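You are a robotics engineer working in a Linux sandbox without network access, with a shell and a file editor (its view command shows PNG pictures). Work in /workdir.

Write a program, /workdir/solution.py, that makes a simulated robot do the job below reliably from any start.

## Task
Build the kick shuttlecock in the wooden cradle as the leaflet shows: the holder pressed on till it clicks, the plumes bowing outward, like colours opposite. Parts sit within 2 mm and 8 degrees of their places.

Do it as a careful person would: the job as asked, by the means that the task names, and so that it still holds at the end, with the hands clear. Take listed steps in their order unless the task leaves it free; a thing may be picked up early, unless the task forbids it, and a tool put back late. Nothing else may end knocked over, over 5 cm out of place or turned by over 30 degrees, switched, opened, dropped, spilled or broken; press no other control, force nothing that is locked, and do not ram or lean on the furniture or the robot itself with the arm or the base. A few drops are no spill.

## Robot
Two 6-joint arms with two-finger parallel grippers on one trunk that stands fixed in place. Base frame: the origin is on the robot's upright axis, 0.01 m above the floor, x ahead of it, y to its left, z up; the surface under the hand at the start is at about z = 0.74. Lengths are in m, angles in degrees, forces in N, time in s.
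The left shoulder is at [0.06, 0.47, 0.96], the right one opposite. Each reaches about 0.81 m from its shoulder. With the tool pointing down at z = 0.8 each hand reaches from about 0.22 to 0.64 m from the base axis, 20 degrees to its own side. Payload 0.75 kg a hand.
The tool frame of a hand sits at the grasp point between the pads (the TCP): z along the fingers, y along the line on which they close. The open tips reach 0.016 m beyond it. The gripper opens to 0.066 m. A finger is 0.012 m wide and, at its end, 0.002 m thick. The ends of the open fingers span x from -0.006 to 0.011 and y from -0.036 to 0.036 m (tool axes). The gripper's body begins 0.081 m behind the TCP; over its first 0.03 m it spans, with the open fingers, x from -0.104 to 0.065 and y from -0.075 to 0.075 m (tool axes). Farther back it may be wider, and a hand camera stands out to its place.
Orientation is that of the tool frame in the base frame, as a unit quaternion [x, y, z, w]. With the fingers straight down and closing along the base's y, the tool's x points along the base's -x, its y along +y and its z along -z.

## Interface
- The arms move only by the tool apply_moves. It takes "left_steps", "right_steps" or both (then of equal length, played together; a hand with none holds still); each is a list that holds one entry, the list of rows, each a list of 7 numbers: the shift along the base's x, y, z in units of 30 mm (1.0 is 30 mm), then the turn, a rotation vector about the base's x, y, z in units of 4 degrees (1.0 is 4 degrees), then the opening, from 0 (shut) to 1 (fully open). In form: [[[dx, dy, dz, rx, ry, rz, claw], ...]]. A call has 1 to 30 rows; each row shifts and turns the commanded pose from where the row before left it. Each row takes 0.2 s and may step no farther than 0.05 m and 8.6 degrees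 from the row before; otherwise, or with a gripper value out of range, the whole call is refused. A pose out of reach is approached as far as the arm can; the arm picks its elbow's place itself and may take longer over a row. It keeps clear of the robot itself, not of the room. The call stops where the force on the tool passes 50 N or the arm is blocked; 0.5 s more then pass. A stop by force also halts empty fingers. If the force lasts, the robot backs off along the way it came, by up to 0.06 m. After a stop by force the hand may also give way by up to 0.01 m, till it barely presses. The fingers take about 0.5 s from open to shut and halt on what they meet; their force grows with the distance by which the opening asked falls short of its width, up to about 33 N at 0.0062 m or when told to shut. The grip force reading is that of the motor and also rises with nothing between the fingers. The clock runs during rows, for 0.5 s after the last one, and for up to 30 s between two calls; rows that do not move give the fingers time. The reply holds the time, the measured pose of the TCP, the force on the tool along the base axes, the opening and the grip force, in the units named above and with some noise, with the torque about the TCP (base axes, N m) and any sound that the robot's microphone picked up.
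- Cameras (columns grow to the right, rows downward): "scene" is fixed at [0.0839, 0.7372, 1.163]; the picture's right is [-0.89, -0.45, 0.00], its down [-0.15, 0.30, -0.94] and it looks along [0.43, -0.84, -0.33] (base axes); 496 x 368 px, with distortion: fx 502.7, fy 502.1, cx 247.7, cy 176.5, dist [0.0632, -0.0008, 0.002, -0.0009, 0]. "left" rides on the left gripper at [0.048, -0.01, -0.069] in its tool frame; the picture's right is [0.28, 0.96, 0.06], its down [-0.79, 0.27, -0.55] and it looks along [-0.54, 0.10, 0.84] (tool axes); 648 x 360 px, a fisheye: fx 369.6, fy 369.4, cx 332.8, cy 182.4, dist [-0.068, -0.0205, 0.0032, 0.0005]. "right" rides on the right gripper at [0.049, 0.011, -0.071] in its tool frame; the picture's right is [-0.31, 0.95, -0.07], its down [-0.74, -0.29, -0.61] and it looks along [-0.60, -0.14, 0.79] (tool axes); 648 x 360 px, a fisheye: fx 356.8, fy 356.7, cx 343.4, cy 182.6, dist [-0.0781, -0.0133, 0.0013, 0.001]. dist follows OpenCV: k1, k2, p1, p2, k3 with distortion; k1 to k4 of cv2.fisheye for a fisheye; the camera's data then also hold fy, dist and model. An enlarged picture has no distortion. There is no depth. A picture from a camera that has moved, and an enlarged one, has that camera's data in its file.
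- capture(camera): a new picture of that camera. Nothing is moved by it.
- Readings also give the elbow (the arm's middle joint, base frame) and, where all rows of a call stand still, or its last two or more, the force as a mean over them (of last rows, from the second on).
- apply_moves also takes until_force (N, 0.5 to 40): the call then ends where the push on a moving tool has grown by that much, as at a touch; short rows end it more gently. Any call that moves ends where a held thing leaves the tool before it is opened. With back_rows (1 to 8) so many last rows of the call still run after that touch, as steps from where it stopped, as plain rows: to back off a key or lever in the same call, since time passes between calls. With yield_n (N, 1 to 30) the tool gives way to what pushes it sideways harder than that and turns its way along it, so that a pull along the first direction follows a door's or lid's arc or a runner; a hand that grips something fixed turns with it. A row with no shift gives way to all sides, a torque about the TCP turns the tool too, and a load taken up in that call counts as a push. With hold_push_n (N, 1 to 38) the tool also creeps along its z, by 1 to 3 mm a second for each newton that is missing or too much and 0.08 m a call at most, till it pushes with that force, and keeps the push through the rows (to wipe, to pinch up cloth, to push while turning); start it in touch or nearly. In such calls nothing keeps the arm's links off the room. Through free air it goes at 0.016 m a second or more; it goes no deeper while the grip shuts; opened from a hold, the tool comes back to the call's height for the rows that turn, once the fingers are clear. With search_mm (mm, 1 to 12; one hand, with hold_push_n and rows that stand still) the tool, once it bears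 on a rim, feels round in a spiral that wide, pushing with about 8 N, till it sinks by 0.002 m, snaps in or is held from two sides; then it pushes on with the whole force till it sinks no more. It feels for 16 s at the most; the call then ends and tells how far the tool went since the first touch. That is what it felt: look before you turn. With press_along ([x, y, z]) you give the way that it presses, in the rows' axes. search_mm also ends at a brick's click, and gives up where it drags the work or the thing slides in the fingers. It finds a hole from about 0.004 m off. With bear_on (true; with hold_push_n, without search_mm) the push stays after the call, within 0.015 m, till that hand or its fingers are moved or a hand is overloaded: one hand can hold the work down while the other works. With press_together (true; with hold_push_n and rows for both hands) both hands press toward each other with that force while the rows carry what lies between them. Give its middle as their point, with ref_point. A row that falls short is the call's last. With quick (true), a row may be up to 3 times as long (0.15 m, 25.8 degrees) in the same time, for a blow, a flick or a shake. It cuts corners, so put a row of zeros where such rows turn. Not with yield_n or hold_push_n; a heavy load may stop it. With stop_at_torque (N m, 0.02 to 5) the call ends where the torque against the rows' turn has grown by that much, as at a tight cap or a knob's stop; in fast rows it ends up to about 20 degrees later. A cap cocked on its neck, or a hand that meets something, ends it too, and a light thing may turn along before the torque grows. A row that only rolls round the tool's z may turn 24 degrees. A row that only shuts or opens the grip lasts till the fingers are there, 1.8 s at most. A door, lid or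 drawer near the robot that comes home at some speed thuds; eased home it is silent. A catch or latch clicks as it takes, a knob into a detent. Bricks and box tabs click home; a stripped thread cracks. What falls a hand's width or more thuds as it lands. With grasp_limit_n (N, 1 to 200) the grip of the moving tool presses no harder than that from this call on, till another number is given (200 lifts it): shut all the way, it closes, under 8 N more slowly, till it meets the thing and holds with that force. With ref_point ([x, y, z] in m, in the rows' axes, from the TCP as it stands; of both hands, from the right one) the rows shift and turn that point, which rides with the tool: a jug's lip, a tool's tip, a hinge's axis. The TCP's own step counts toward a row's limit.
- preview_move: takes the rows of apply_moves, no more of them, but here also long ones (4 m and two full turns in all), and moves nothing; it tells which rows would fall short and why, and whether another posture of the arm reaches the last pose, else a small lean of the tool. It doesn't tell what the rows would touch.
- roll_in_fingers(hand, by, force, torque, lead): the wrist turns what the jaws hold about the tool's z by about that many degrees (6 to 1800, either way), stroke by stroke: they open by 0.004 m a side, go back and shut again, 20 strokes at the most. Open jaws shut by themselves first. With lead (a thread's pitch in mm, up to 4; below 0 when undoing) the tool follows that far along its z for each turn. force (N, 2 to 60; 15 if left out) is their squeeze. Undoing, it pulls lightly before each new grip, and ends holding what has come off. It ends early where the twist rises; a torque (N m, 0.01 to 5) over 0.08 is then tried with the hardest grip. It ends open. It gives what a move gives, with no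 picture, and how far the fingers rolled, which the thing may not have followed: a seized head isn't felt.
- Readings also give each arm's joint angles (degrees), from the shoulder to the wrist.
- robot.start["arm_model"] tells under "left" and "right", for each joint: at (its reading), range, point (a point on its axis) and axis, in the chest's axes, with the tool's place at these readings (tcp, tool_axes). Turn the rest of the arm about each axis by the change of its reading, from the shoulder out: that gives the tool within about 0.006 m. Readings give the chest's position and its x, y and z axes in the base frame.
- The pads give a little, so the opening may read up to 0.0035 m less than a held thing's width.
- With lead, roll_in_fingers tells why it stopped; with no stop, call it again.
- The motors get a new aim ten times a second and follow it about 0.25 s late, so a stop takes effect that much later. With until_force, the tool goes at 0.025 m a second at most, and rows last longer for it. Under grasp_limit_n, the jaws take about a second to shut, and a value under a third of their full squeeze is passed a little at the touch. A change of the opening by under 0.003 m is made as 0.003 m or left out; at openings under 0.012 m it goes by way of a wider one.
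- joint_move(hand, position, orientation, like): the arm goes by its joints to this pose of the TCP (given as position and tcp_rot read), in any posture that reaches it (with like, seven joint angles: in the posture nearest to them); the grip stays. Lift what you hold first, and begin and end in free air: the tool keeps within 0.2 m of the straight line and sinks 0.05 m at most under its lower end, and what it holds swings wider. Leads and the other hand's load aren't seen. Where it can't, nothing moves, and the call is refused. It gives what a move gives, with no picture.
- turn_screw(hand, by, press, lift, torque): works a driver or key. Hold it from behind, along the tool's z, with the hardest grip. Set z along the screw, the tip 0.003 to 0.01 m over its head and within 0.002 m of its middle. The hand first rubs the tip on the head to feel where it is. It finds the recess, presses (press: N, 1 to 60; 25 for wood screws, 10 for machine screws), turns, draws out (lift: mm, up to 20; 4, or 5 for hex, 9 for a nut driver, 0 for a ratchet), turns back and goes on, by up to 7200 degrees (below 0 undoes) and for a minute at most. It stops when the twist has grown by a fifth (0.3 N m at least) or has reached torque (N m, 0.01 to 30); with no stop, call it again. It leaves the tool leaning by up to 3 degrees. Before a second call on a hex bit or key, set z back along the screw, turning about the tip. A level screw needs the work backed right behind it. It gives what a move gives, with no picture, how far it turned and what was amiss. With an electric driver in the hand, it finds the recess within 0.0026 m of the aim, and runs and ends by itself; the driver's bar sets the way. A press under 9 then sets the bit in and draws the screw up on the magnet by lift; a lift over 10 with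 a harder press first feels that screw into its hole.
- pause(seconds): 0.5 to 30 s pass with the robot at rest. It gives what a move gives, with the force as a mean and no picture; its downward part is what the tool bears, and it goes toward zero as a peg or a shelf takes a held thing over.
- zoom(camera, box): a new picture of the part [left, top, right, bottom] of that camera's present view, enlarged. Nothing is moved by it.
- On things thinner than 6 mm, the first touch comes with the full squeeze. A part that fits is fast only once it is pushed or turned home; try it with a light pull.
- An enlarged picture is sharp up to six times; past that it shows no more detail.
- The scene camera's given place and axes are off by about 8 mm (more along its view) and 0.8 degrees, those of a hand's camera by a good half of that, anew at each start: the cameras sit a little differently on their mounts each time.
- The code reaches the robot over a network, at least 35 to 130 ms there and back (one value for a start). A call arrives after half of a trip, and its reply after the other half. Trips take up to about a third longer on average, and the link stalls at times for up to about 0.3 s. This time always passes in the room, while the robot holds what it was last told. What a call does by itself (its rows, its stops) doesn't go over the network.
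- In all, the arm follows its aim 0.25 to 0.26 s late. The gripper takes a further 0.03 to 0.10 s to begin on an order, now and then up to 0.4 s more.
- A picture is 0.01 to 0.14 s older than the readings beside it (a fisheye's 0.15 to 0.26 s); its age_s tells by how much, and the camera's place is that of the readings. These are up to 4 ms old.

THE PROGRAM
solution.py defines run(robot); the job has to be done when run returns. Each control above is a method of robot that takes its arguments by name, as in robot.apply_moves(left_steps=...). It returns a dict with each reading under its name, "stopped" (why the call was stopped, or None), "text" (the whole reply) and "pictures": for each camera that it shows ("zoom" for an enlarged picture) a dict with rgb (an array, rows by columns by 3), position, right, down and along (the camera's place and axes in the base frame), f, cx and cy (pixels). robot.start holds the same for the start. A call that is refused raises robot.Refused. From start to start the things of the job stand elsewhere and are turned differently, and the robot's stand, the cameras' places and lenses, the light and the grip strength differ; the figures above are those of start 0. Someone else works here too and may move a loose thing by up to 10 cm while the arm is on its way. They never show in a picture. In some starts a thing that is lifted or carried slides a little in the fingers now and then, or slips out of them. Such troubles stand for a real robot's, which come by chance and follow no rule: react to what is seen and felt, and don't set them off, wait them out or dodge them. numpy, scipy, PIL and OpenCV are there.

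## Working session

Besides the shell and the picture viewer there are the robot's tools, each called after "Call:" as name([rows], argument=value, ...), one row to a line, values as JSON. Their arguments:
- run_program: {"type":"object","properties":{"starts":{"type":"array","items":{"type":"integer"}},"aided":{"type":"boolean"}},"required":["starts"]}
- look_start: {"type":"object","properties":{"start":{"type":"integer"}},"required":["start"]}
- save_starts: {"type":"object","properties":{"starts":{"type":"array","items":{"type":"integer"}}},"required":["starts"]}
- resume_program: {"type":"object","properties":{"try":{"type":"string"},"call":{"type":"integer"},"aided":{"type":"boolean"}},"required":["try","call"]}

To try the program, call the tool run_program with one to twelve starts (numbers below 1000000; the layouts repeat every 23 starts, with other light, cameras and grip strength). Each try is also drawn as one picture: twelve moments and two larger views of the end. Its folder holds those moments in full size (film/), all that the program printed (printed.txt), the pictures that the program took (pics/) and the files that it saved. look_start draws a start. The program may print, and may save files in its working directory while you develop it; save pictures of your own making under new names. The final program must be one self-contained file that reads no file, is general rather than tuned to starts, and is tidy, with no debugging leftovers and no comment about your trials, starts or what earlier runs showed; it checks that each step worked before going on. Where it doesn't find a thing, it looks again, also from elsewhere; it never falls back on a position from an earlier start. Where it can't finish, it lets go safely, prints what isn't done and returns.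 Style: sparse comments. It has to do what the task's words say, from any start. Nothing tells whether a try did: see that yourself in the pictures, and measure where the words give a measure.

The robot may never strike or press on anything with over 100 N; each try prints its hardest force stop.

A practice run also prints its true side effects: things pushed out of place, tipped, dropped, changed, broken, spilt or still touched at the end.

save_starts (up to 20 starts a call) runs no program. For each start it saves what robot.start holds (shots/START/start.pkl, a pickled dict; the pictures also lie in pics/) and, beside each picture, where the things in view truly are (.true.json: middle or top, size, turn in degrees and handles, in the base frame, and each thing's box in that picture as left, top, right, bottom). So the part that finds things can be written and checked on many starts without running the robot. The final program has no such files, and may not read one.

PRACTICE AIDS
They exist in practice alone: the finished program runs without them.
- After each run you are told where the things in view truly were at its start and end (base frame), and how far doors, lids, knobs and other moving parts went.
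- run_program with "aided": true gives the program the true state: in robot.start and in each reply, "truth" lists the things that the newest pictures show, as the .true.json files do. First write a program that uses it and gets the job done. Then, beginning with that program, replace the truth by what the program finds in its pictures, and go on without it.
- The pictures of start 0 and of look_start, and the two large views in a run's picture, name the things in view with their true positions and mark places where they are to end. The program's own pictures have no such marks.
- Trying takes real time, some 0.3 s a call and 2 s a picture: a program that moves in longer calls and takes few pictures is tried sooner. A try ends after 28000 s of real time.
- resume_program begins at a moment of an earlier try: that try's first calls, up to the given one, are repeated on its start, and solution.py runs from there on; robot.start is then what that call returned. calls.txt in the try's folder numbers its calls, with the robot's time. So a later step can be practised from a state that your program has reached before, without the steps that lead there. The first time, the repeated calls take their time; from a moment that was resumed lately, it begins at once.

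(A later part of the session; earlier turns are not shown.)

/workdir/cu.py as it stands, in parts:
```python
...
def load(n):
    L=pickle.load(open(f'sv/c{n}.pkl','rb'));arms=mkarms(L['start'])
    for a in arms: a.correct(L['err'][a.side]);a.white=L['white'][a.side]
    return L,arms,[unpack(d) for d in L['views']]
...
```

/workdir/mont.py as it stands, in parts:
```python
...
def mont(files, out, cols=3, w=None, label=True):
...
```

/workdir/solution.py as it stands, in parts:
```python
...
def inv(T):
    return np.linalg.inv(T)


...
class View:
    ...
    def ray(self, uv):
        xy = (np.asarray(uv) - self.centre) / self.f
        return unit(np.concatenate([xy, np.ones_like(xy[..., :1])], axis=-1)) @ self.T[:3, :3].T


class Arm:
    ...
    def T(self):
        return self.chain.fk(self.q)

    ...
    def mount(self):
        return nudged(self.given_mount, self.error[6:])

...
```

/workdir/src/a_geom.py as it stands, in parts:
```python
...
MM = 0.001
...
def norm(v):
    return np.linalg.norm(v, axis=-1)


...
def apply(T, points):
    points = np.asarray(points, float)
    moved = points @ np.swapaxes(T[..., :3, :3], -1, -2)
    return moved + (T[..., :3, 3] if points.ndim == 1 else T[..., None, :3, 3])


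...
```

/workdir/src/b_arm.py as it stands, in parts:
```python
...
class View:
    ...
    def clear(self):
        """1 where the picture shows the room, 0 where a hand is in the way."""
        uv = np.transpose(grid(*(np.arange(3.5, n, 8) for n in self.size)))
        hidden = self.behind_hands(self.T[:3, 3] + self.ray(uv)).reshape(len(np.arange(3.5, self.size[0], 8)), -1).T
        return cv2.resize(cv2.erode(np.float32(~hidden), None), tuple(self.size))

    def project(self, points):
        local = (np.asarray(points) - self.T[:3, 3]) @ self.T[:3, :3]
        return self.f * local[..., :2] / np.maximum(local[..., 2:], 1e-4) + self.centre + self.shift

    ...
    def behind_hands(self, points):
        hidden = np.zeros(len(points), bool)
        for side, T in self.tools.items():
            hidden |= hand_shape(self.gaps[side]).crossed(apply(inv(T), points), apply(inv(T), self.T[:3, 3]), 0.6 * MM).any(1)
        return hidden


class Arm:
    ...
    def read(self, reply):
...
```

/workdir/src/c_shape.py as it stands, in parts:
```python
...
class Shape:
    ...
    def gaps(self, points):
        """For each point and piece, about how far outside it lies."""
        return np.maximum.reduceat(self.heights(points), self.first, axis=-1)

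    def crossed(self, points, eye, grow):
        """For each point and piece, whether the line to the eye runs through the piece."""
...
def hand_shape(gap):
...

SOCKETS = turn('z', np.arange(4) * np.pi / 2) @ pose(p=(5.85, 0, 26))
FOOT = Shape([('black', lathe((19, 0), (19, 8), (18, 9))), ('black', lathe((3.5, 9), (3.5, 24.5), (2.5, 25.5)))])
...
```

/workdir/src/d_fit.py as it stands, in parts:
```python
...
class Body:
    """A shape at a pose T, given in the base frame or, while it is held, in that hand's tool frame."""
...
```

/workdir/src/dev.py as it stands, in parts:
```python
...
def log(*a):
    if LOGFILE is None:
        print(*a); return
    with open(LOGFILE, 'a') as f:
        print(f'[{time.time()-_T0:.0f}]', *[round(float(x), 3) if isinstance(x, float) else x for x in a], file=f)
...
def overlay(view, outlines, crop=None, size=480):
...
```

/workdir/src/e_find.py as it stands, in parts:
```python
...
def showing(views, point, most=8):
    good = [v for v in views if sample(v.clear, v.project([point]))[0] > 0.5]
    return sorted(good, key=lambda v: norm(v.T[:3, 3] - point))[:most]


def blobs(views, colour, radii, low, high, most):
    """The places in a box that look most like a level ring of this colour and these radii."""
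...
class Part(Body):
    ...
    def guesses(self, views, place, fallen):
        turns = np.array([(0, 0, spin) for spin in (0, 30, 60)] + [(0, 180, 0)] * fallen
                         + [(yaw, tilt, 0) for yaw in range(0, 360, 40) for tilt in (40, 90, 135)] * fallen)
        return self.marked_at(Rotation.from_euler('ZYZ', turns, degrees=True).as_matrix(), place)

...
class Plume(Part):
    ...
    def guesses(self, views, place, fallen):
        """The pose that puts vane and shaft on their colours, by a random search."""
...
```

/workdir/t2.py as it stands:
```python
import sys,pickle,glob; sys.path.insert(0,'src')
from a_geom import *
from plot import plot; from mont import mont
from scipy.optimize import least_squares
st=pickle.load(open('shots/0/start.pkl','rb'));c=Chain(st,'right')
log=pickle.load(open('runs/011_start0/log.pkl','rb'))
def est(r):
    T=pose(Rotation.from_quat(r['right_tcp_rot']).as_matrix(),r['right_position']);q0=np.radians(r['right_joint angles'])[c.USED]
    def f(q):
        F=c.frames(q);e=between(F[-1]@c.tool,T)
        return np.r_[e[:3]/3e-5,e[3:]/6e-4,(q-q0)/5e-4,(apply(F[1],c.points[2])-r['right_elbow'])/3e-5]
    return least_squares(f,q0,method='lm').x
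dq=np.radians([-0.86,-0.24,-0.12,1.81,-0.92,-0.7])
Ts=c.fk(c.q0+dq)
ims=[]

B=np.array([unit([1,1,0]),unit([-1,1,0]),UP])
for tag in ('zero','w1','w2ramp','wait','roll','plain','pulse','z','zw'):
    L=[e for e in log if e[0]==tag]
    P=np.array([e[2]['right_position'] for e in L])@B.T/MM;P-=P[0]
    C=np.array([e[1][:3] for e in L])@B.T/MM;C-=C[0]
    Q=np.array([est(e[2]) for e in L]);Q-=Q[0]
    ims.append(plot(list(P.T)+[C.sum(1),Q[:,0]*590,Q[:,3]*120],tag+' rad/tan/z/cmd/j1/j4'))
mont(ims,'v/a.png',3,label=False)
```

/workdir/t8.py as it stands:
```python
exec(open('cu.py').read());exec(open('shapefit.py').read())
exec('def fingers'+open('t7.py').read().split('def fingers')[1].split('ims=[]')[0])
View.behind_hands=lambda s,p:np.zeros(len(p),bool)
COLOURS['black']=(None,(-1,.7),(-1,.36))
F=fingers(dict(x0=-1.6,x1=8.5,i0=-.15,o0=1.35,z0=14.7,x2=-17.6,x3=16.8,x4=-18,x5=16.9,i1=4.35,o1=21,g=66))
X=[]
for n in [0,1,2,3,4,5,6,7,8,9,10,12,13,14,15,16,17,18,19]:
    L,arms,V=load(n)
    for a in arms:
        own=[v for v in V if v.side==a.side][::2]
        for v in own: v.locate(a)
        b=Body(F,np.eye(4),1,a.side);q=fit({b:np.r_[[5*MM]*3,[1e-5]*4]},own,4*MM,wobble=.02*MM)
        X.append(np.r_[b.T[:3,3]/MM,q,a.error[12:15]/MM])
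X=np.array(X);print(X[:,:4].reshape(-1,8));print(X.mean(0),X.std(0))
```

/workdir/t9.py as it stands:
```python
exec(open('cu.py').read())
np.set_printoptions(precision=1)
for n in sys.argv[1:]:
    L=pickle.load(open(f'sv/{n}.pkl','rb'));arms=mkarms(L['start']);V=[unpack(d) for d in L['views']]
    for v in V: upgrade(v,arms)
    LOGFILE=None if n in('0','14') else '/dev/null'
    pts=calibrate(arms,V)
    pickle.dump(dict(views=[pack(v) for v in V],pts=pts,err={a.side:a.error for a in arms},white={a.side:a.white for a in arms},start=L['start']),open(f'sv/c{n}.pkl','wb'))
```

```bash
cd /workdir && cat t12.py cu.py lib.py exp/survey.py t6.py mont.py
```

```text
exec(open('cu.py').read())
P=[Part('cradle',CRADLE,'steel',(0,0,15),(20,26)),Part('rubber foot',FOOT,'black',(0,0,7),(0,17)),Part('feather holder',HOLDER,'blue',(0,0,16),(0,11)),
Part('red disc',disc_shape('red',18,3),'red',(0,0,3),(4,17)),Part('yellow disc',disc_shape('yellow',18,3),'yellow',(0,0,3),(4,17)),Part('steel washer',disc_shape('steel',14,2),'steel',(0,0,2),(4,13)),Plume('pink'),Plume('green')]
for n in sys.argv[1:]:
    L,arms,V=load(n);tr=L['start']['truth'];t=time.time();o=[];res={}
    for p in P:
        F=p.search(V,(.2,-.5,.738),(.75,.45,.8));res[p.name]=F
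        ok=lambda T:any(norm(apply(T,p.shape.middle)-x['centre'])<.014 for x in tr if x['name']==p.name)
        o.append(p.name[:3]+' '+' '.join(f'{q*100:.0f}'+'*'*ok(T) for q,T in F[:4 if p.name[0] in 'spg' else 2]))
    print(n,f'{time.time()-t:.0f}s',' | '.join(o),flush=True);pickle.dump(res,open(f'sv/f{n}.pkl','wb'))
exec(open('lib.py').read())
class R: pass
def mkarms(start):
    r=R();r.start=start;arms=[Arm(r,s) for s in SIDES];arms[0].other,arms[1].other=arms[1],arms[0];return arms
def load(n):
    L=pickle.load(open(f'sv/c{n}.pkl','rb'));arms=mkarms(L['start'])
    for a in arms: a.correct(L['err'][a.side]);a.white=L['white'][a.side]
    return L,arms,[unpack(d) for d in L['views']]
def upgrade(v,arms):
    v.shift=np.zeros(2);v.joints={s:np.radians([0,-10,90,0,90,0]) for s in SIDES};v.joints[v.side]=v.reading;v.gaps={s:OPEN for s in SIDES};v.locate(arms[SIDES.index(v.side)])
def close0():
    S,arms,_=load(0)
    C=[unpack(d) for d in pickle.load(open('runs/012_start0/log.pkl','rb'))['close']]
    for v in C: upgrade(v,arms)
    for i in range(15,45):
        v=C[i];v.joints['right']=C[i//3*3+2].reading;v.gaps['right']=v.toolgap;v.locate(arms[SIDES.index(v.side)])
    return arms,C,S
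import glob as _g
for _f in sorted(_g.glob('/workdir/src/[a-z]_*.py'))+['/workdir/src/dev.py']:
    exec(compile(open(_f).read(),_f,'exec'))
LOGFILE=None
from mont import mont
import glob,sys,json
SURVEY=[[15,-5,110,-10,70,-70],[15,5,110,-35,35,-50],[15,40,40,30,115,-25],[15,25,75,-10,110,-10],[60,45,40,-40,80,-10],[50,0,115,40,40,-5],[20,15,90,20,90,10],[15,5,100,10,100,20],[15,5,105,35,45,25],[60,15,80,-15,100,30],[35,35,50,10,60,105],[70,30,60,-40,95,145]]
PARK=np.radians([0,-10,90,0,90,0])
def survey(robot,arms):
    views=[]
    for side,other in (('right','left'),('left','right')):
        a=arms[side];arms[other].follow([PARK])
        for q in SURVEY:
            a.follow([np.radians(q)]);views.append(a.zoom(np.array([0,-.1,1]),0.6))
    return views
def run(robot):
    arms={s:Arm(robot,s) for s in SIDES}
    views=survey(robot,arms)
    raw=[pack(v) for v in views]
    st={k:v for k,v in robot.start.items()}
    try: pts=calibrate(arms,views)
    except Trouble as e: print(e);pts=None
    pickle.dump(dict(views=[pack(v) for v in views],pts=pts,err={s:arms[s].error for s in SIDES},start=st),open('log.pkl','wb'))
exec(open('lib.py').read())
CELL=0.0015
def load(n):
    L=pickle.load(open(f'sv/{n}.pkl','rb'))
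    V=[unpack(d) for d in L['views']]
    for s in SIDES:
        own=[v for v in V if v.side==s]
        b=np.percentile([cv2.cvtColor(v.rgb,cv2.COLOR_RGB2GRAY) for v in own],80,axis=0)
        m=cv2.erode(np.uint8(b>0.55*np.median(b)),np.ones((9,9))).astype(np.float32)
        px=np.concatenate([cv2.resize(v.rgb,None,fx=.25,fy=.25,interpolation=cv2.INTER_AREA).reshape(-1,3) for v in own]).astype(float)
        k=px[:,:2].sum(1)*.5+px.min(1)
        w=np.median(px[k>np.percentile(k,96)],0)
        for v in own: v.mask=m;v.white=w
    return L,V
def sweep(V,zs,lo=(.2,-.5),hi=(.76,.5),cell=CELL):
    size=(int((hi[1]-lo[1])/cell),int((hi[0]-lo[0])/cell))
    feats=[np.dstack([np.log(cv2.GaussianBlur(np.float32(v.rgb/v.white),(0,0),0.7)+.05),v.mask]) for v in V]
    S=[];C=[];N=[]
    jj,ii=np.meshgrid(np.arange(size[0]),np.arange(size[1]));P=np.dstack([jj,ii,np.ones_like(ii)])
    for z in zs:
        s1=np.zeros(size[::-1]+(6,),np.float32);s2=np.zeros(size[::-1],np.float32);n=s2.copy();c=np.zeros(size[::-1]+(3,),np.float32);c2=s2.copy()
        for v,F in zip(V,feats):
            K=np.array([[v.f,0,v.centre[0]],[0,v.f,v.centre[1]],[0,0,1]])
            A=np.array([[0,-cell,hi[0]],[-cell,0,hi[1]],[0,0,z]])-np.outer(v.T[:3,3],[0,0,1])
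            H=K@v.T[:3,:3].T@A
            if not hasattr(v,'_w'):
                v._w=np.float32((P@H[2]>0)&(norm(P@A.T)<0.55))
            W=cv2.warpPerspective(F,H,size,flags=cv2.INTER_LINEAR|cv2.WARP_INVERSE_MAP)
            m=cv2.erode(np.float32(W[...,3]>.99)*v._w,np.ones((3,3)))
            x,y,w,h=cv2.boundingRect(np.uint8(m))
            if w<3 or h<3: continue
            box=np.s_[y:y+h,x:x+w];m=m[box];W=np.ascontiguousarray(W[box][...,:3])
            g=np.dstack([cv2.Sobel(W,-1,1,0),cv2.Sobel(W,-1,0,1)])/8
            e=np.einsum('ijk,ijk->ij',g,g);k=m/np.sqrt(e+0.012**2)
            s1[box]+=g*k[...,None];s2[box]+=e*k*k;n[box]+=m;c[box]+=W*m[...,None]
        ag=(np.einsum('ijk,ijk->ij',s1,s1)-s2)/np.maximum(n*(n-1),6);en=s2/np.maximum(n,3)
        S.append(cv2.GaussianBlur(ag-0.4*en,(0,0),1));C.append(c/np.maximum(n,1)[...,None]);N.append(n)
    return np.array(S),np.array(C),np.array(N)
def sgm(cost,p1,p2):
    total=np.zeros_like(cost)
    for axis in (1,2):
        for d in (1,-1):
            c=np.moveaxis(cost,axis,0)[::d];t=np.moveaxis(total,axis,0)[::d];run=np.zeros_like(c[0])
            for i in range(len(c)):
                run=run-run.min(0)
                run=c[i]+np.minimum(np.minimum(run,p2),ndimage.minimum_filter1d(run,3,axis=0)+p1)
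                t[i]+=run
    return total
if __name__=='__main__':
  for n in sys.argv[1:]:
    L,V=load(n)
    zs=np.arange(.726,.84,.002)
    t=time.time();S,C,N=sweep(V,zs);t1=time.time()-t
    k=sgm(-S,.25,1.2).argmin(0)
    k0=np.bincount(k.ravel()).argmax()
    print(n,round(t1),V[0].white,V[-1].white,zs[k0])
    col=(np.exp(np.take_along_axis(C,k[None,...,None],0)[0])-.05)*200
    h=cv2.applyColorMap(np.uint8(np.clip((k-k0+4)*255/36,0,255)),cv2.COLORMAP_TURBO)[...,::-1]
    cv2.imwrite(f'v/o{n}.png',np.uint8(col.clip(0,255))[...,::-1]);cv2.imwrite(f'v/h{n}.png',h[...,::-1])
import sys
from PIL import Image, ImageDraw
def mont(files, out, cols=3, w=None, label=True):
    ims=[Image.open(f).convert('RGB') if isinstance(f,str) else Image.fromarray(f) for f in files]
    if w: ims=[i.resize((w,int(i.height*w/i.width)),Image.LANCZOS) for i in ims]
    W=max(i.width for i in ims);H=max(i.height for i in ims)
    rows=(len(ims)+cols-1)//cols
    M=Image.new('RGB',(W*cols,H*rows))
    d=ImageDraw.Draw(M)
    for k,i in enumerate(ims):
        M.paste(i,((k%cols)*W,(k//cols)*H))
        if label:
            t = '/'.join(files[k].split('/')[-3:]).replace('/pics','').replace('.png','') if isinstance(files[k],str) else str(k)
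            d.text(((k%cols)*W+3,(k//cols)*H+3),t,fill=(255,255,0))
    M.save(out)
if __name__=='__main__':
    out=sys.argv[1];cols=int(sys.argv[2]);w=int(sys.argv[3]) or None
    mont(sys.argv[4:],out,cols,w)
```

View /workdir/start0/pics/000_scene.png

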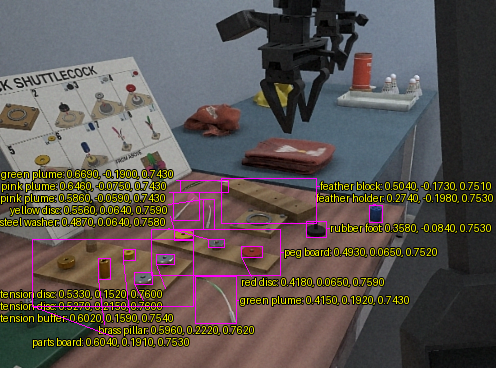

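```bash
cd /workdir && python mont.py v/m.png 3 640 v/o0.png v/o1.png v/o2.png v/o3.png v/o4.png v/o5.png v/o6.png v/o7.png v/o8.png && python - <<'E'
import pickle
L=pickle.load(open('sv/c0.pkl','rb'))
for t in L['start']['truth']: print(t)
print([k for k in L['start']])
E
```

```text
{'name': 'rubber foot', 'centre': [0.358, -0.084, 0.753], 'size': [0.036, 0.036, 0.025], 'yaw': -109.0, 'tilt': 0, 'foot_top_z': [0.74, 0.765]}
{'name': 'steel washer', 'centre': [0.487, 0.064, 0.758], 'size': [0.027, 0.027, 0.002], 'yaw': -73.0, 'tilt': 0, 'foot_top_z': [0.757, 0.759]}
{'name': 'red disc', 'centre': [0.418, 0.065, 0.759], 'size': [0.035, 0.035, 0.003], 'yaw': 81.0, 'tilt': 0, 'foot_top_z': [0.757, 0.76]}
{'name': 'yellow disc', 'centre': [0.556, 0.064, 0.759], 'size': [0.035, 0.035, 0.003], 'yaw': -72.0, 'tilt': 0, 'foot_top_z': [0.757, 0.76]}
{'name': 'pink plume', 'centre': [0.586, -0.059, 0.743], 'size': [0.045, 0.024, 0.121], 'yaw': 7.0, 'tilt': 76, 'foot_top_z': [0.704, 0.782]}
{'name': 'green plume', 'centre': [0.415, 0.192, 0.743], 'size': [0.045, 0.024, 0.121], 'yaw': 28.0, 'tilt': 76, 'foot_top_z': [0.704, 0.782]}
{'name': 'pink plume', 'centre': [0.646, -0.075, 0.743], 'size': [0.045, 0.024, 0.121], 'yaw': -14.0, 'tilt': 76, 'foot_top_z': [0.704, 0.782]}
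{'name': 'green plume', 'centre': [0.669, -0.19, 0.743], 'size': [0.045, 0.024, 0.121], 'yaw': 123.0, 'tilt': 76, 'foot_top_z': [0.704, 0.782]}
{'name': 'feather holder', 'centre': [0.274, -0.198, 0.753], 'size': [0.023, 0.023, 0.025], 'yaw': 111.0, 'tilt': 0, 'foot_top_z': [0.74, 0.765]}
{'name': 'peg board', 'centre': [0.493, 0.065, 0.752], 'size': [0.052, 0.231, 0.023], 'yaw': -90.0, 'tilt': 0, 'foot_top_z': [0.74, 0.763]}
{'name': 'feather block', 'centre': [0.504, -0.173, 0.751], 'size': [0.058, 0.231, 0.021], 'yaw': -110.0, 'tilt': 0, 'foot_top_z': [0.74, 0.761]}
{'name': 'tension disc', 'centre': [0.533, 0.152, 0.76], 'size': [0.028, 0.028, 0.004], 'yaw': 95.0, 'tilt': 0, 'foot_top_z': [0.758, 0.762]}
{'name': 'tension disc', 'centre': [0.527, 0.215, 0.76], 'size': [0.028, 0.028, 0.004], 'yaw': 95.0, 'tilt': 0, 'foot_top_z': [0.758, 0.762]}
{'name': 'tension buffer', 'centre': [0.602, 0.159, 0.754], 'size': [0.018, 0.018, 0.012], 'yaw': 95.0, 'tilt': 0, 'foot_top_z': [0.748, 0.76]}
{'name': 'brass pillar', 'centre': [0.596, 0.222, 0.762], 'size': [0.016, 0.016, 0.028], 'yaw': 95.0, 'tilt': 0, 'foot_top_z': [0.748, 0.777]}
{'name': 'parts board', 'centre': [0.604, 0.191, 0.753], 'size': [0.124, 0.219, 0.025], 'yaw': -85.0, 'tilt': 0, 'foot_top_z': [0.74, 0.765]}
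['stopped', 'text', 'time', 'left_position', 'left_tcp_rot', 'left_contact_force', 'left_torque', 'left_finger_gap', 'left_gripper_force', 'left_joint angles', 'left_elbow', 'right_position', 'right_tcp_rot', 'right_contact_force', 'right_torque', 'right_finger_gap', 'right_gripper_force', 'right_joint angles', 'right_elbow', 'chest position', 'chest axes', 'truth', 'pictures', 'arm_model']
```

View /workdir/v/m.png

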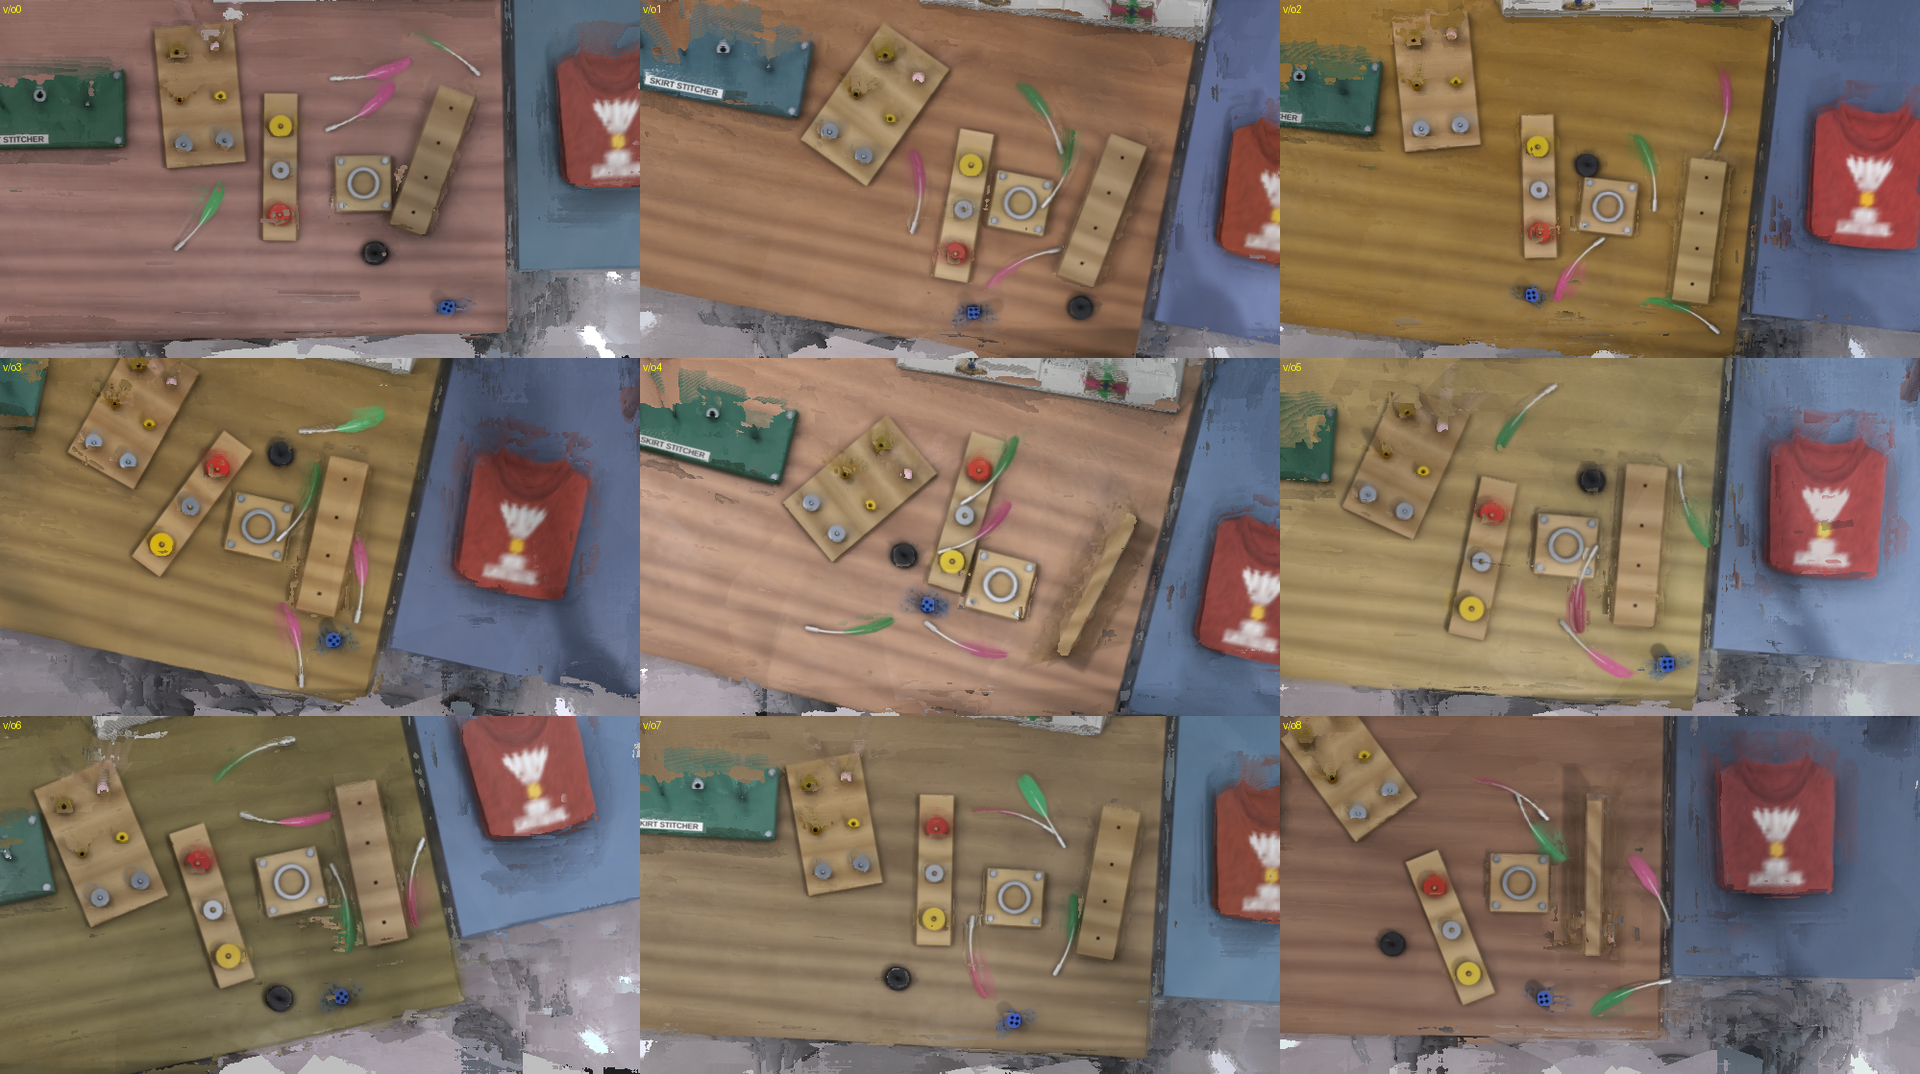

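```bash
cd /workdir && mkdir -p old && mv t2.py t4.py t5.py t7.py t8.py t9.py t10.py t11.py t13.py old/ && cat > t14.py <<'E'
exec(open('cu.py').read())
for n in [0,1,2,3,4,5,6,7,8,10,12,13,14,15,16,17,18,19]:
    F=pickle.load(open(f'sv/f{n}.pkl','rb'));L=pickle.load(open(f'sv/c{n}.pkl','rb'));tr={t['name']:t for t in L['start']['truth']}
    s=tr['peg board']['size'][1]/.24;tb=tr['peg board']['foot_top_z'][0]
    z=lambda k,h:(F[k][0][1][2,3]+h*MM*(1-s)-tb)/MM
    p=L['pts'];m=(abs(p[:,2]-F['cradle'][0][1][2,3])<.004)
    print(n,round(s,3),np.array([z('cradle',13),z('rubber foot',8),z('feather holder',16),z('red disc',2)-18*s,z('yellow disc',2)-18*s]).round(1),F['cradle'][0][1][:2,3],len(p),m.sum(),(p[:,2]>tb+.06).sum(),p[:,2].max().round(2))
E
python t14.py
```

```text
0 0.963 [-1.7  1.5  0.2  0.8  0.2] [ 0.47 -0.07] 387 6 243 1.02
1 0.983 [ -2.6   0.4 -10.2  -1.3  -1.6] [ 0.44 -0.09] 400 6 256 1.03
2 0.929 [-2.3 -0.7 -1.6 -0.3 -1.2] [ 0.44 -0.01] 311 7 209 1.01
3 1.021 [3.6 3.8 1.1 2.6 2.1] [0.5 0.1] 268 7 182 1.01
4 1.029 [ 2.1  0.3  0.5 -0.4  0. ] [ 0.41 -0.06] 478 9 323 1.03
5 1.046 [ 0.9  0.3  0.5 -1.  -0.8] [0.47 0.06] 402 18 278 0.98
6 1.054 [2.  1.4 1.2 0.8 0.7] [0.5  0.04] 406 9 255 1.02
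7 0.979 [-0.4  1.8  0.7  1.3  1.1] [ 0.48 -0.08] 428 7 281 1.0
8 1.0 [-1.   0.2  0.1 -1.  -0.4] [0.5  0.13] 331 10 193 1.0
10 1.017 [4.  2.5 1.8 2.3 3.1] [0.48 0.01] 234 4 131 1.01
12 1.058 [3.1 2.9 1.7 1.2 1.3] [ 0.46 -0.12] 384 7 230 1.0
13 0.963 [ 1.4  3.5 -3.3  1.5  2.5] [0.48 0.04] 352 7 220 1.01
14 0.996 [-0.1  1.5  0.2  0.9  1.7] [ 0.49 -0.08] 324 3 199 0.99
15 1.054 [10.5  2.2  2.7  1.8  1.6] [ 0.47 -0.23] 448 17 296 1.02
16 1.0 [4.2 5.1 2.1 4.7 3.4] [ 0.47 -0.13] 395 1 268 1.03
17 1.038 [7.3 4.4 3.6 4.6 3.1] [ 0.49 -0.15] 422 10 282 1.04
18 0.929 [ -2.1   2.  -14.5   1.7   1.6] [0.45 0.15] 292 3 179 1.01
19 0.975 [-1.7  1.  -0.9  0.5 -0.8] [ 0.46 -0.12] 413 5 275 1.03
```

```bash
cd /workdir && cat > src/f_room.py <<'E'


# ---------------------------------------------------------------- the room

CELL = 1.5 * MM
AREA = np.array([(0.2, -0.5), (0.76, 0.5)])


def mismatch(views, images, z):
    """For each cell of the work area, how much the views disagree if it is at this height."""
    size = tuple(np.ceil((AREA[1] - AREA[0]) / CELL).astype(int))
    total, squares, count = np.zeros(size + (9,), np.float32), np.zeros(size, np.float32), np.zeros(size, np.float32)
    for view, image in zip(views, images):
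        lens = np.array([[view.f, 0, view.centre[0]], [0, view.f, view.centre[1]], [0, 0, 1]])
        plane = np.c_[[0, CELL, 0], [CELL, 0, 0], np.r_[AREA[0], z] - view.T[:3, 3]]
        flat = cv2.warpPerspective(image, lens @ view.T[:3, :3].T @ plane, size[::-1], flags=cv2.INTER_LINEAR | cv2.WARP_INVERSE_MAP)
        seen = cv2.erode(np.uint8(flat[..., 3] > 0.99), None)
        x, y, w, h = cv2.boundingRect(seen)
        if min(w, h) > 2:
            part = np.s_[y:y + h, x:x + w]
            colour = np.ascontiguousarray(flat[part][..., :3])
            slope = np.dstack([cv2.Sobel(colour, -1, 1, 0), cv2.Sobel(colour, -1, 0, 1)])
            slope /= np.sqrt(np.einsum('ijk,ijk->ij', slope, slope) + 0.05)[..., None]
            looks = np.dstack([slope, cv2.transform(colour, 4 * np.eye(3) - 1.1)]) * seen[part][..., None]
            total[part] += looks
            squares[part] += np.einsum('ijk,ijk->ij', looks, looks)
            count[part] += seen[part]
    common = np.einsum('ijk,ijk->ij', total, total) / np.maximum(count, 1)
    return np.where(count < 3, np.nan, np.sqrt(np.abs(squares - common) / np.maximum(count - 1, 1)))


def height_map(views, table):
    """Heights over the table, by a plane sweep with semi-global smoothing."""
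    images = []
    for view in views:
        rays = view.ray(np.transpose(np.indices(view.size)))
        near = view.clear * (-rays[..., 2] > (view.T[2, 3] - table) / 0.6)
        images.append(np.dstack([np.log(view.image + 0.05), near]))
    heights = np.arange(0, 90, 2.5) * MM
    cost = np.array([mismatch(views, images, table + h) for h in heights])
    cost = np.where(np.isnan(cost), np.nan_to_num(cost[0]), cost)
    cost[0] -= BIAS
    total = np.zeros_like(cost)
    for axis in (1, 2):
        for way in (1, -1):
            run = np.zeros_like(cost.take(0, axis))
            for line, out in zip(np.moveaxis(cost, axis, 0)[::way], np.moveaxis(total, axis, 0)[::way]):
                run = run - run.min(0)
                run = line + np.minimum(np.minimum(run, P2), ndimage.minimum_filter1d(run, 3, axis=0) + P1)
                out += run
    return ndimage.median_filter(heights[total.argmin(0)], 3)
E
cat > t15.py <<'E'
exec(open('cu.py').read())
BIAS,P1,P2=map(float,sys.argv[1].split(','))
for n in sys.argv[2:]:
    L,arms,V=load(n);F=pickle.load(open(f'sv/f{n}.pkl','rb'));t=time.time()
    H=height_map(V,F['red disc'][0][1][2,3]-.019);print(n,time.time()-t)
    cv2.imwrite(f'v/h{n}.png',cv2.applyColorMap(np.uint8(np.clip(H[::-1,::-1]/MM*3.5+20,0,255)),cv2.COLORMAP_TURBO))
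E
export OMP_NUM_THREADS=1; (python t15.py .04,.3,1.5 0 1 2 & python t15.py .04,.3,1.5 3 4 8; wait); python mont.py v/m.png 3 600 v/h[0-48].png
```

```text
3 8.989287376403809
4 6.459263324737549
8 6.316973447799683
0 8.899017333984375
1 8.40614938735962
2 7.675247669219971
```

View /workdir/v/m.png

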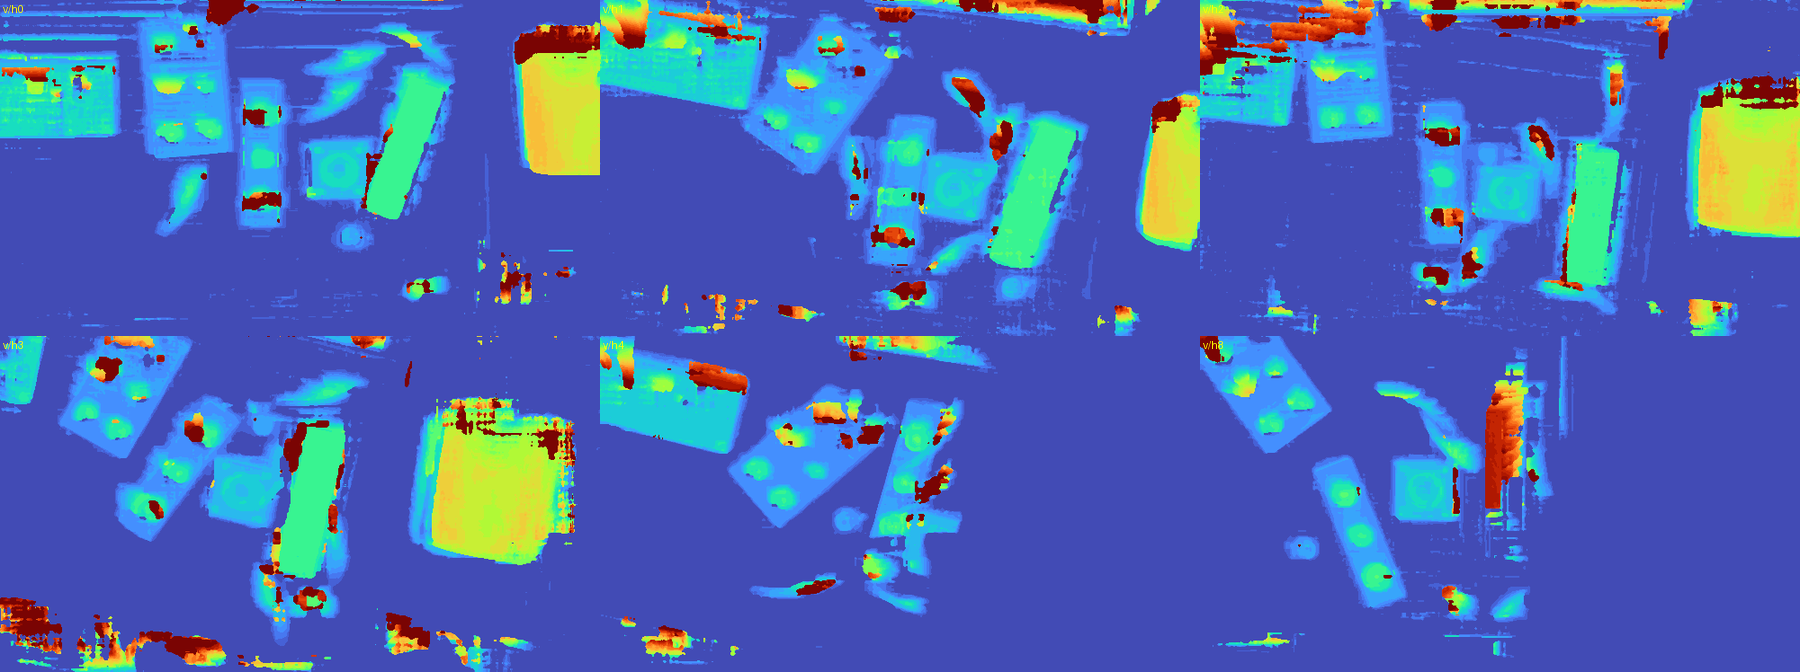

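```bash
cd /workdir && cat > t14.py <<'E'
exec(open('cu.py').read())
for n in [0,1,4,6,7,8,9,10,13,18]:
    L,arms,V=load(n);print(n,[(a.mount[:3,3]/MM).round(1) for a in arms],V[0].clear.mean(),V[-1].clear.mean())
E
python t14.py
```

```text
0 [array([ 43.4,  -5.8, -67.2]), array([ 44.3,  13. , -66.6])] 0.72610885 0.75582993
1 [array([ 56.7, -17.8, -69.5]), array([ 48.8,   6.5, -66.8])] 0.76665145 0.71864045
4 [array([ 47.1, -10.1, -63.8]), array([ 57.3,   9.5, -76.9])] 0.0 0.7642128
6 [array([ 55.2, -10. , -68.7]), array([ 55.3,  15.4, -76.3])] 0.0 0.72565156
7 [array([ 48. ,  -9.8, -63.6]), array([ 55.7,  17.9, -67.9])] 0.7384545 0.7514098
8 [array([ 41.9,  -7.9, -55.3]), array([ 57.4,  20.5, -74.7])] 0.0 0.7597927
9 [array([ 53. , -14.5, -66.1]), array([ 45.1,   4.2, -68.3])] 0.74653256 0.761012
10 [array([ 46.6, -14.1, -66.8]), array([ 50.2,  15.7, -71.4])] 0.7372352 0.74272215
13 [array([ 55.3, -10.7, -77.3]), array([ 52.8,  12.2, -68. ])] 0.7518671 0.0
18 [array([ 53.4, -10.8, -72.7]), array([ 53.5,  13. , -74. ])] 0.0 0.7168115
```

```bash
cd /workdir && python - <<'E'
import re
s=open('src/b_arm.py').read()
s=s.replace("""            hidden |= hand_shape(self.gaps[side]).crossed(apply(inv(T), points), apply(inv(T), self.T[:3, 3]), 0.6 * MM).any(1)
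""","""            crossed = hand_shape(self.gaps[side]).crossed(apply(inv(T), points), apply(inv(T), self.T[:3, 3]), 0.6 * MM)
            hidden |= crossed[:, :FINGER_PIECES if side == self.side else None].any(1)
""")
open('src/b_arm.py','w').write(s)
s=open('src/c_shape.py').read()
s=s.replace("SOCKETS = turn","FINGER_PIECES = 8\nSOCKETS = turn")
open('src/c_shape.py','w').write(s)
E
export OMP_NUM_THREADS=1; (python t12.py 0 1 2 3 4 5 6 7 8 & sed -i "s/L\['start'\]\['truth'\]/L['start'].get('truth',[])/" t12.py; python t12.py 9 10 12 13 14 15 16 17 18 19; wait) | sort -n
```

```text
0 31s cra 58 9 | rub 80* 20 | fea 71* | red 82* 22 | yel 85* 40 | ste 86* 85 84 41 | pin 79* 77* 49 12 | gre 75* 36 31 21
1 32s cra 69 15 | rub 82* 25 | fea 33* 9 | red 72* 30 | yel 87* 57 | ste 86* 84 83 54 | pin 74* 65* 27* 9 | gre 76* 70* 46 27
2 32s cra 55 17 | rub 74* 23 | fea 61* 4 | red 73* 34 | yel 86* 50 | ste 87* 85 83 36 | pin 64* 61* 36 31 | gre 64* 59* 28 27
3 31s cra 64 10 | rub 82* 20 | fea 81* 6 | red 87* 27 | yel 88* 51 | ste 87* 85 84 37 | pin 76* 74* 31 31* | gre 84* 70* 28 26
4 31s cra 63 11 | rub 80* 23 | fea 80* 16 | red 81* 20 | yel 74* 40 | ste 85* 84 83 40 | pin 74* 70* 20 12 | gre 76* 74* 28 20
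5 29s cra 57 18 | rub 73* 18 | fea 70* | red 86* 22 | yel 84* 32 | ste 86* 84 83 37 | pin 73* 73* 48 | gre 77* 72* 25 15
6 32s cra 43 18 | rub 72* 22 | fea 72* | red 84* 23 | yel 79* 53 | ste 85* 84 83 36 | pin 79* 59* 43 38 | gre 69* 62* 28 8
7 29s cra 68 20 | rub 82* 19 | fea 75* | red 79* 26 | yel 75* 47 | ste 86* 84 83 44 | pin 69* 13 9 9 | gre 82* 72* 36 26
8 26s cra 79 9 | rub 83* 18 | fea 71* 16 | red 87* 21 | yel 86* 39 | ste 86* 83 83 42 | pin 75* 46* | gre 82* 81* 5
9 26s cra 70 18 | rub 82 26 | fea 78 16 | red 70 23 | yel 83 40 | ste 85 83 83 40 | pin 65 64 | gre 67 18 10
10 30s cra 49 14 | rub 81* 21 | fea 80* | red 85* 29 | yel 88* 44 | ste 87* 84 84 43 | pin 80* 9 8 7 | gre 82* 71* 27 21
12 28s cra 59 16 | rub 72* 17 | fea 69* | red 81* 25 | yel 78* 57 | ste 83 83* 82 49 | pin 70* 61* 33 14 | gre 79* 79* 40 18
13 28s cra 63 18 | rub 84* 21 | fea 69* | red 84* 17 | yel 88* 32 | ste 87* 84 83 42 | pin 73* 69* 42 35 | gre 68* 66* 4 3
14 29s cra 72 18 | rub 82* 18 | fea 73* | red 81* 30 | yel 87* 59 | ste 87* 84 84 49 | pin 70* 52* | gre 85* 76* 36 34
15 26s cra 68 | rub 70* 23 | fea 76* 14 | red 82* 47 | yel 77* 53 | ste 85* 85 84 55 | pin 70* 67* 11 8 | gre 79* 74* 17 15
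16 28s cra 72 14 | rub 71* 21 | fea 74* 12 | red 83* 22 | yel 72* 31 | ste 85* 83 81 49 | pin 76* 61* | gre 79* 76* 31 19
17 24s cra 67 6 | rub 78* 19 | fea 73* 1 | red 86* 29 | yel 87* 36 | ste 86* 84 84 46 | pin 81* 79* 41 | gre 77* 55*
18 27s cra 58 9 | rub 81* 13 | fea 40* | red 85* 29 | yel 88* 23 | ste 87* 83 38 38 | pin 65* 63* 31 9 | gre 62* 51* 28 25
19 30s cra 65 25 | rub 83* 22 | fea 78* 26 | red 81* 31 | yel 80* 36 | ste 86* 84 83 46 | pin 83* 76* 10 9 | gre 75* 74* 28 24
```

```bash
cd /workdir && cat > t14.py <<'E'
exec(open('cu.py').read())
ims=[]
for n,c in [(0,'green'),(7,'pink'),(10,'pink'),(8,'pink'),(18,'green')]:
    L,arms,V=load(n);p=Plume(c);F=pickle.load(open(f'sv/f{n}.pkl','rb'))[p.name]
    tr=[np.array(x['centre']) for x in L['start']['truth'] if x['name']==p.name]
    t=max(tr,key=lambda t:norm(t-apply(F[0][1],p.shape.middle)))
    B=blobs(V,c,p.radii,(.2,-.5,.738),(.75,.45,.8),8);print(n,t,B.round(3).tolist())
    b=B[np.argmin(norm(B-t))];near=showing(V,t)
    body=Body(p.shape,p.guesses(showing(V,b),b,False)[0]);print(fit({body:LOOSE},near,5*MM),len(near))
    for v in near[:6]:
        o=overlay(v,fit.outlines,None,1296);u=(v.project(t)*2).astype(int);r=int(.09*v.f*2/norm(v.T[:3,3]-t))
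        ims.append(cv2.resize(cv2.getRectSubPix(o,(2*r,2*r),tuple(map(float,u))),(300,300)))
    ims+=[ims[-1]*0]*(-len(ims)%6)
mont(ims,'v/m.png',6)
E
python t14.py
```

```text
0 [ 0.67 -0.19  0.74] [[0.465, 0.158, 0.743], [0.435, 0.178, 0.758], [0.538, 0.318, 0.743], [0.64, 0.313, 0.748], [0.558, 0.313, 0.748], [0.605, 0.313, 0.748], [0.585, 0.313, 0.748], [0.53, 0.44, 0.753]]
[0.7414326382589286] 8
7 [ 0.59 -0.08  0.75] [[0.33, -0.035, 0.758], [0.748, -0.13, 0.798], [0.36, -0.02, 0.748], [0.748, -0.09, 0.798], [0.375, 0.02, 0.788]]
[0.09439021643973078] 8
10 [0.31 0.01 0.76] [[0.458, -0.185, 0.763], [0.278, 0.058, 0.763], [0.508, -0.167, 0.773], [0.463, -0.145, 0.788], [0.298, 0.0, 0.743], [0.318, -0.012, 0.738]]
[0.05439969520463342] 7
8 [0.63 0.14 0.75] [[0.538, -0.052, 0.748], [0.518, -0.072, 0.748], [0.658, 0.19, 0.758], [0.65, 0.153, 0.758]]
[0.4363912976107815] 8
18 [0.64 0.13 0.74] [[0.45, 0.093, 0.748], [0.663, 0.175, 0.743], [0.418, 0.06, 0.778], [0.423, 0.033, 0.793], [0.448, 0.058, 0.773]]
[0.5263553221239756] 8
```

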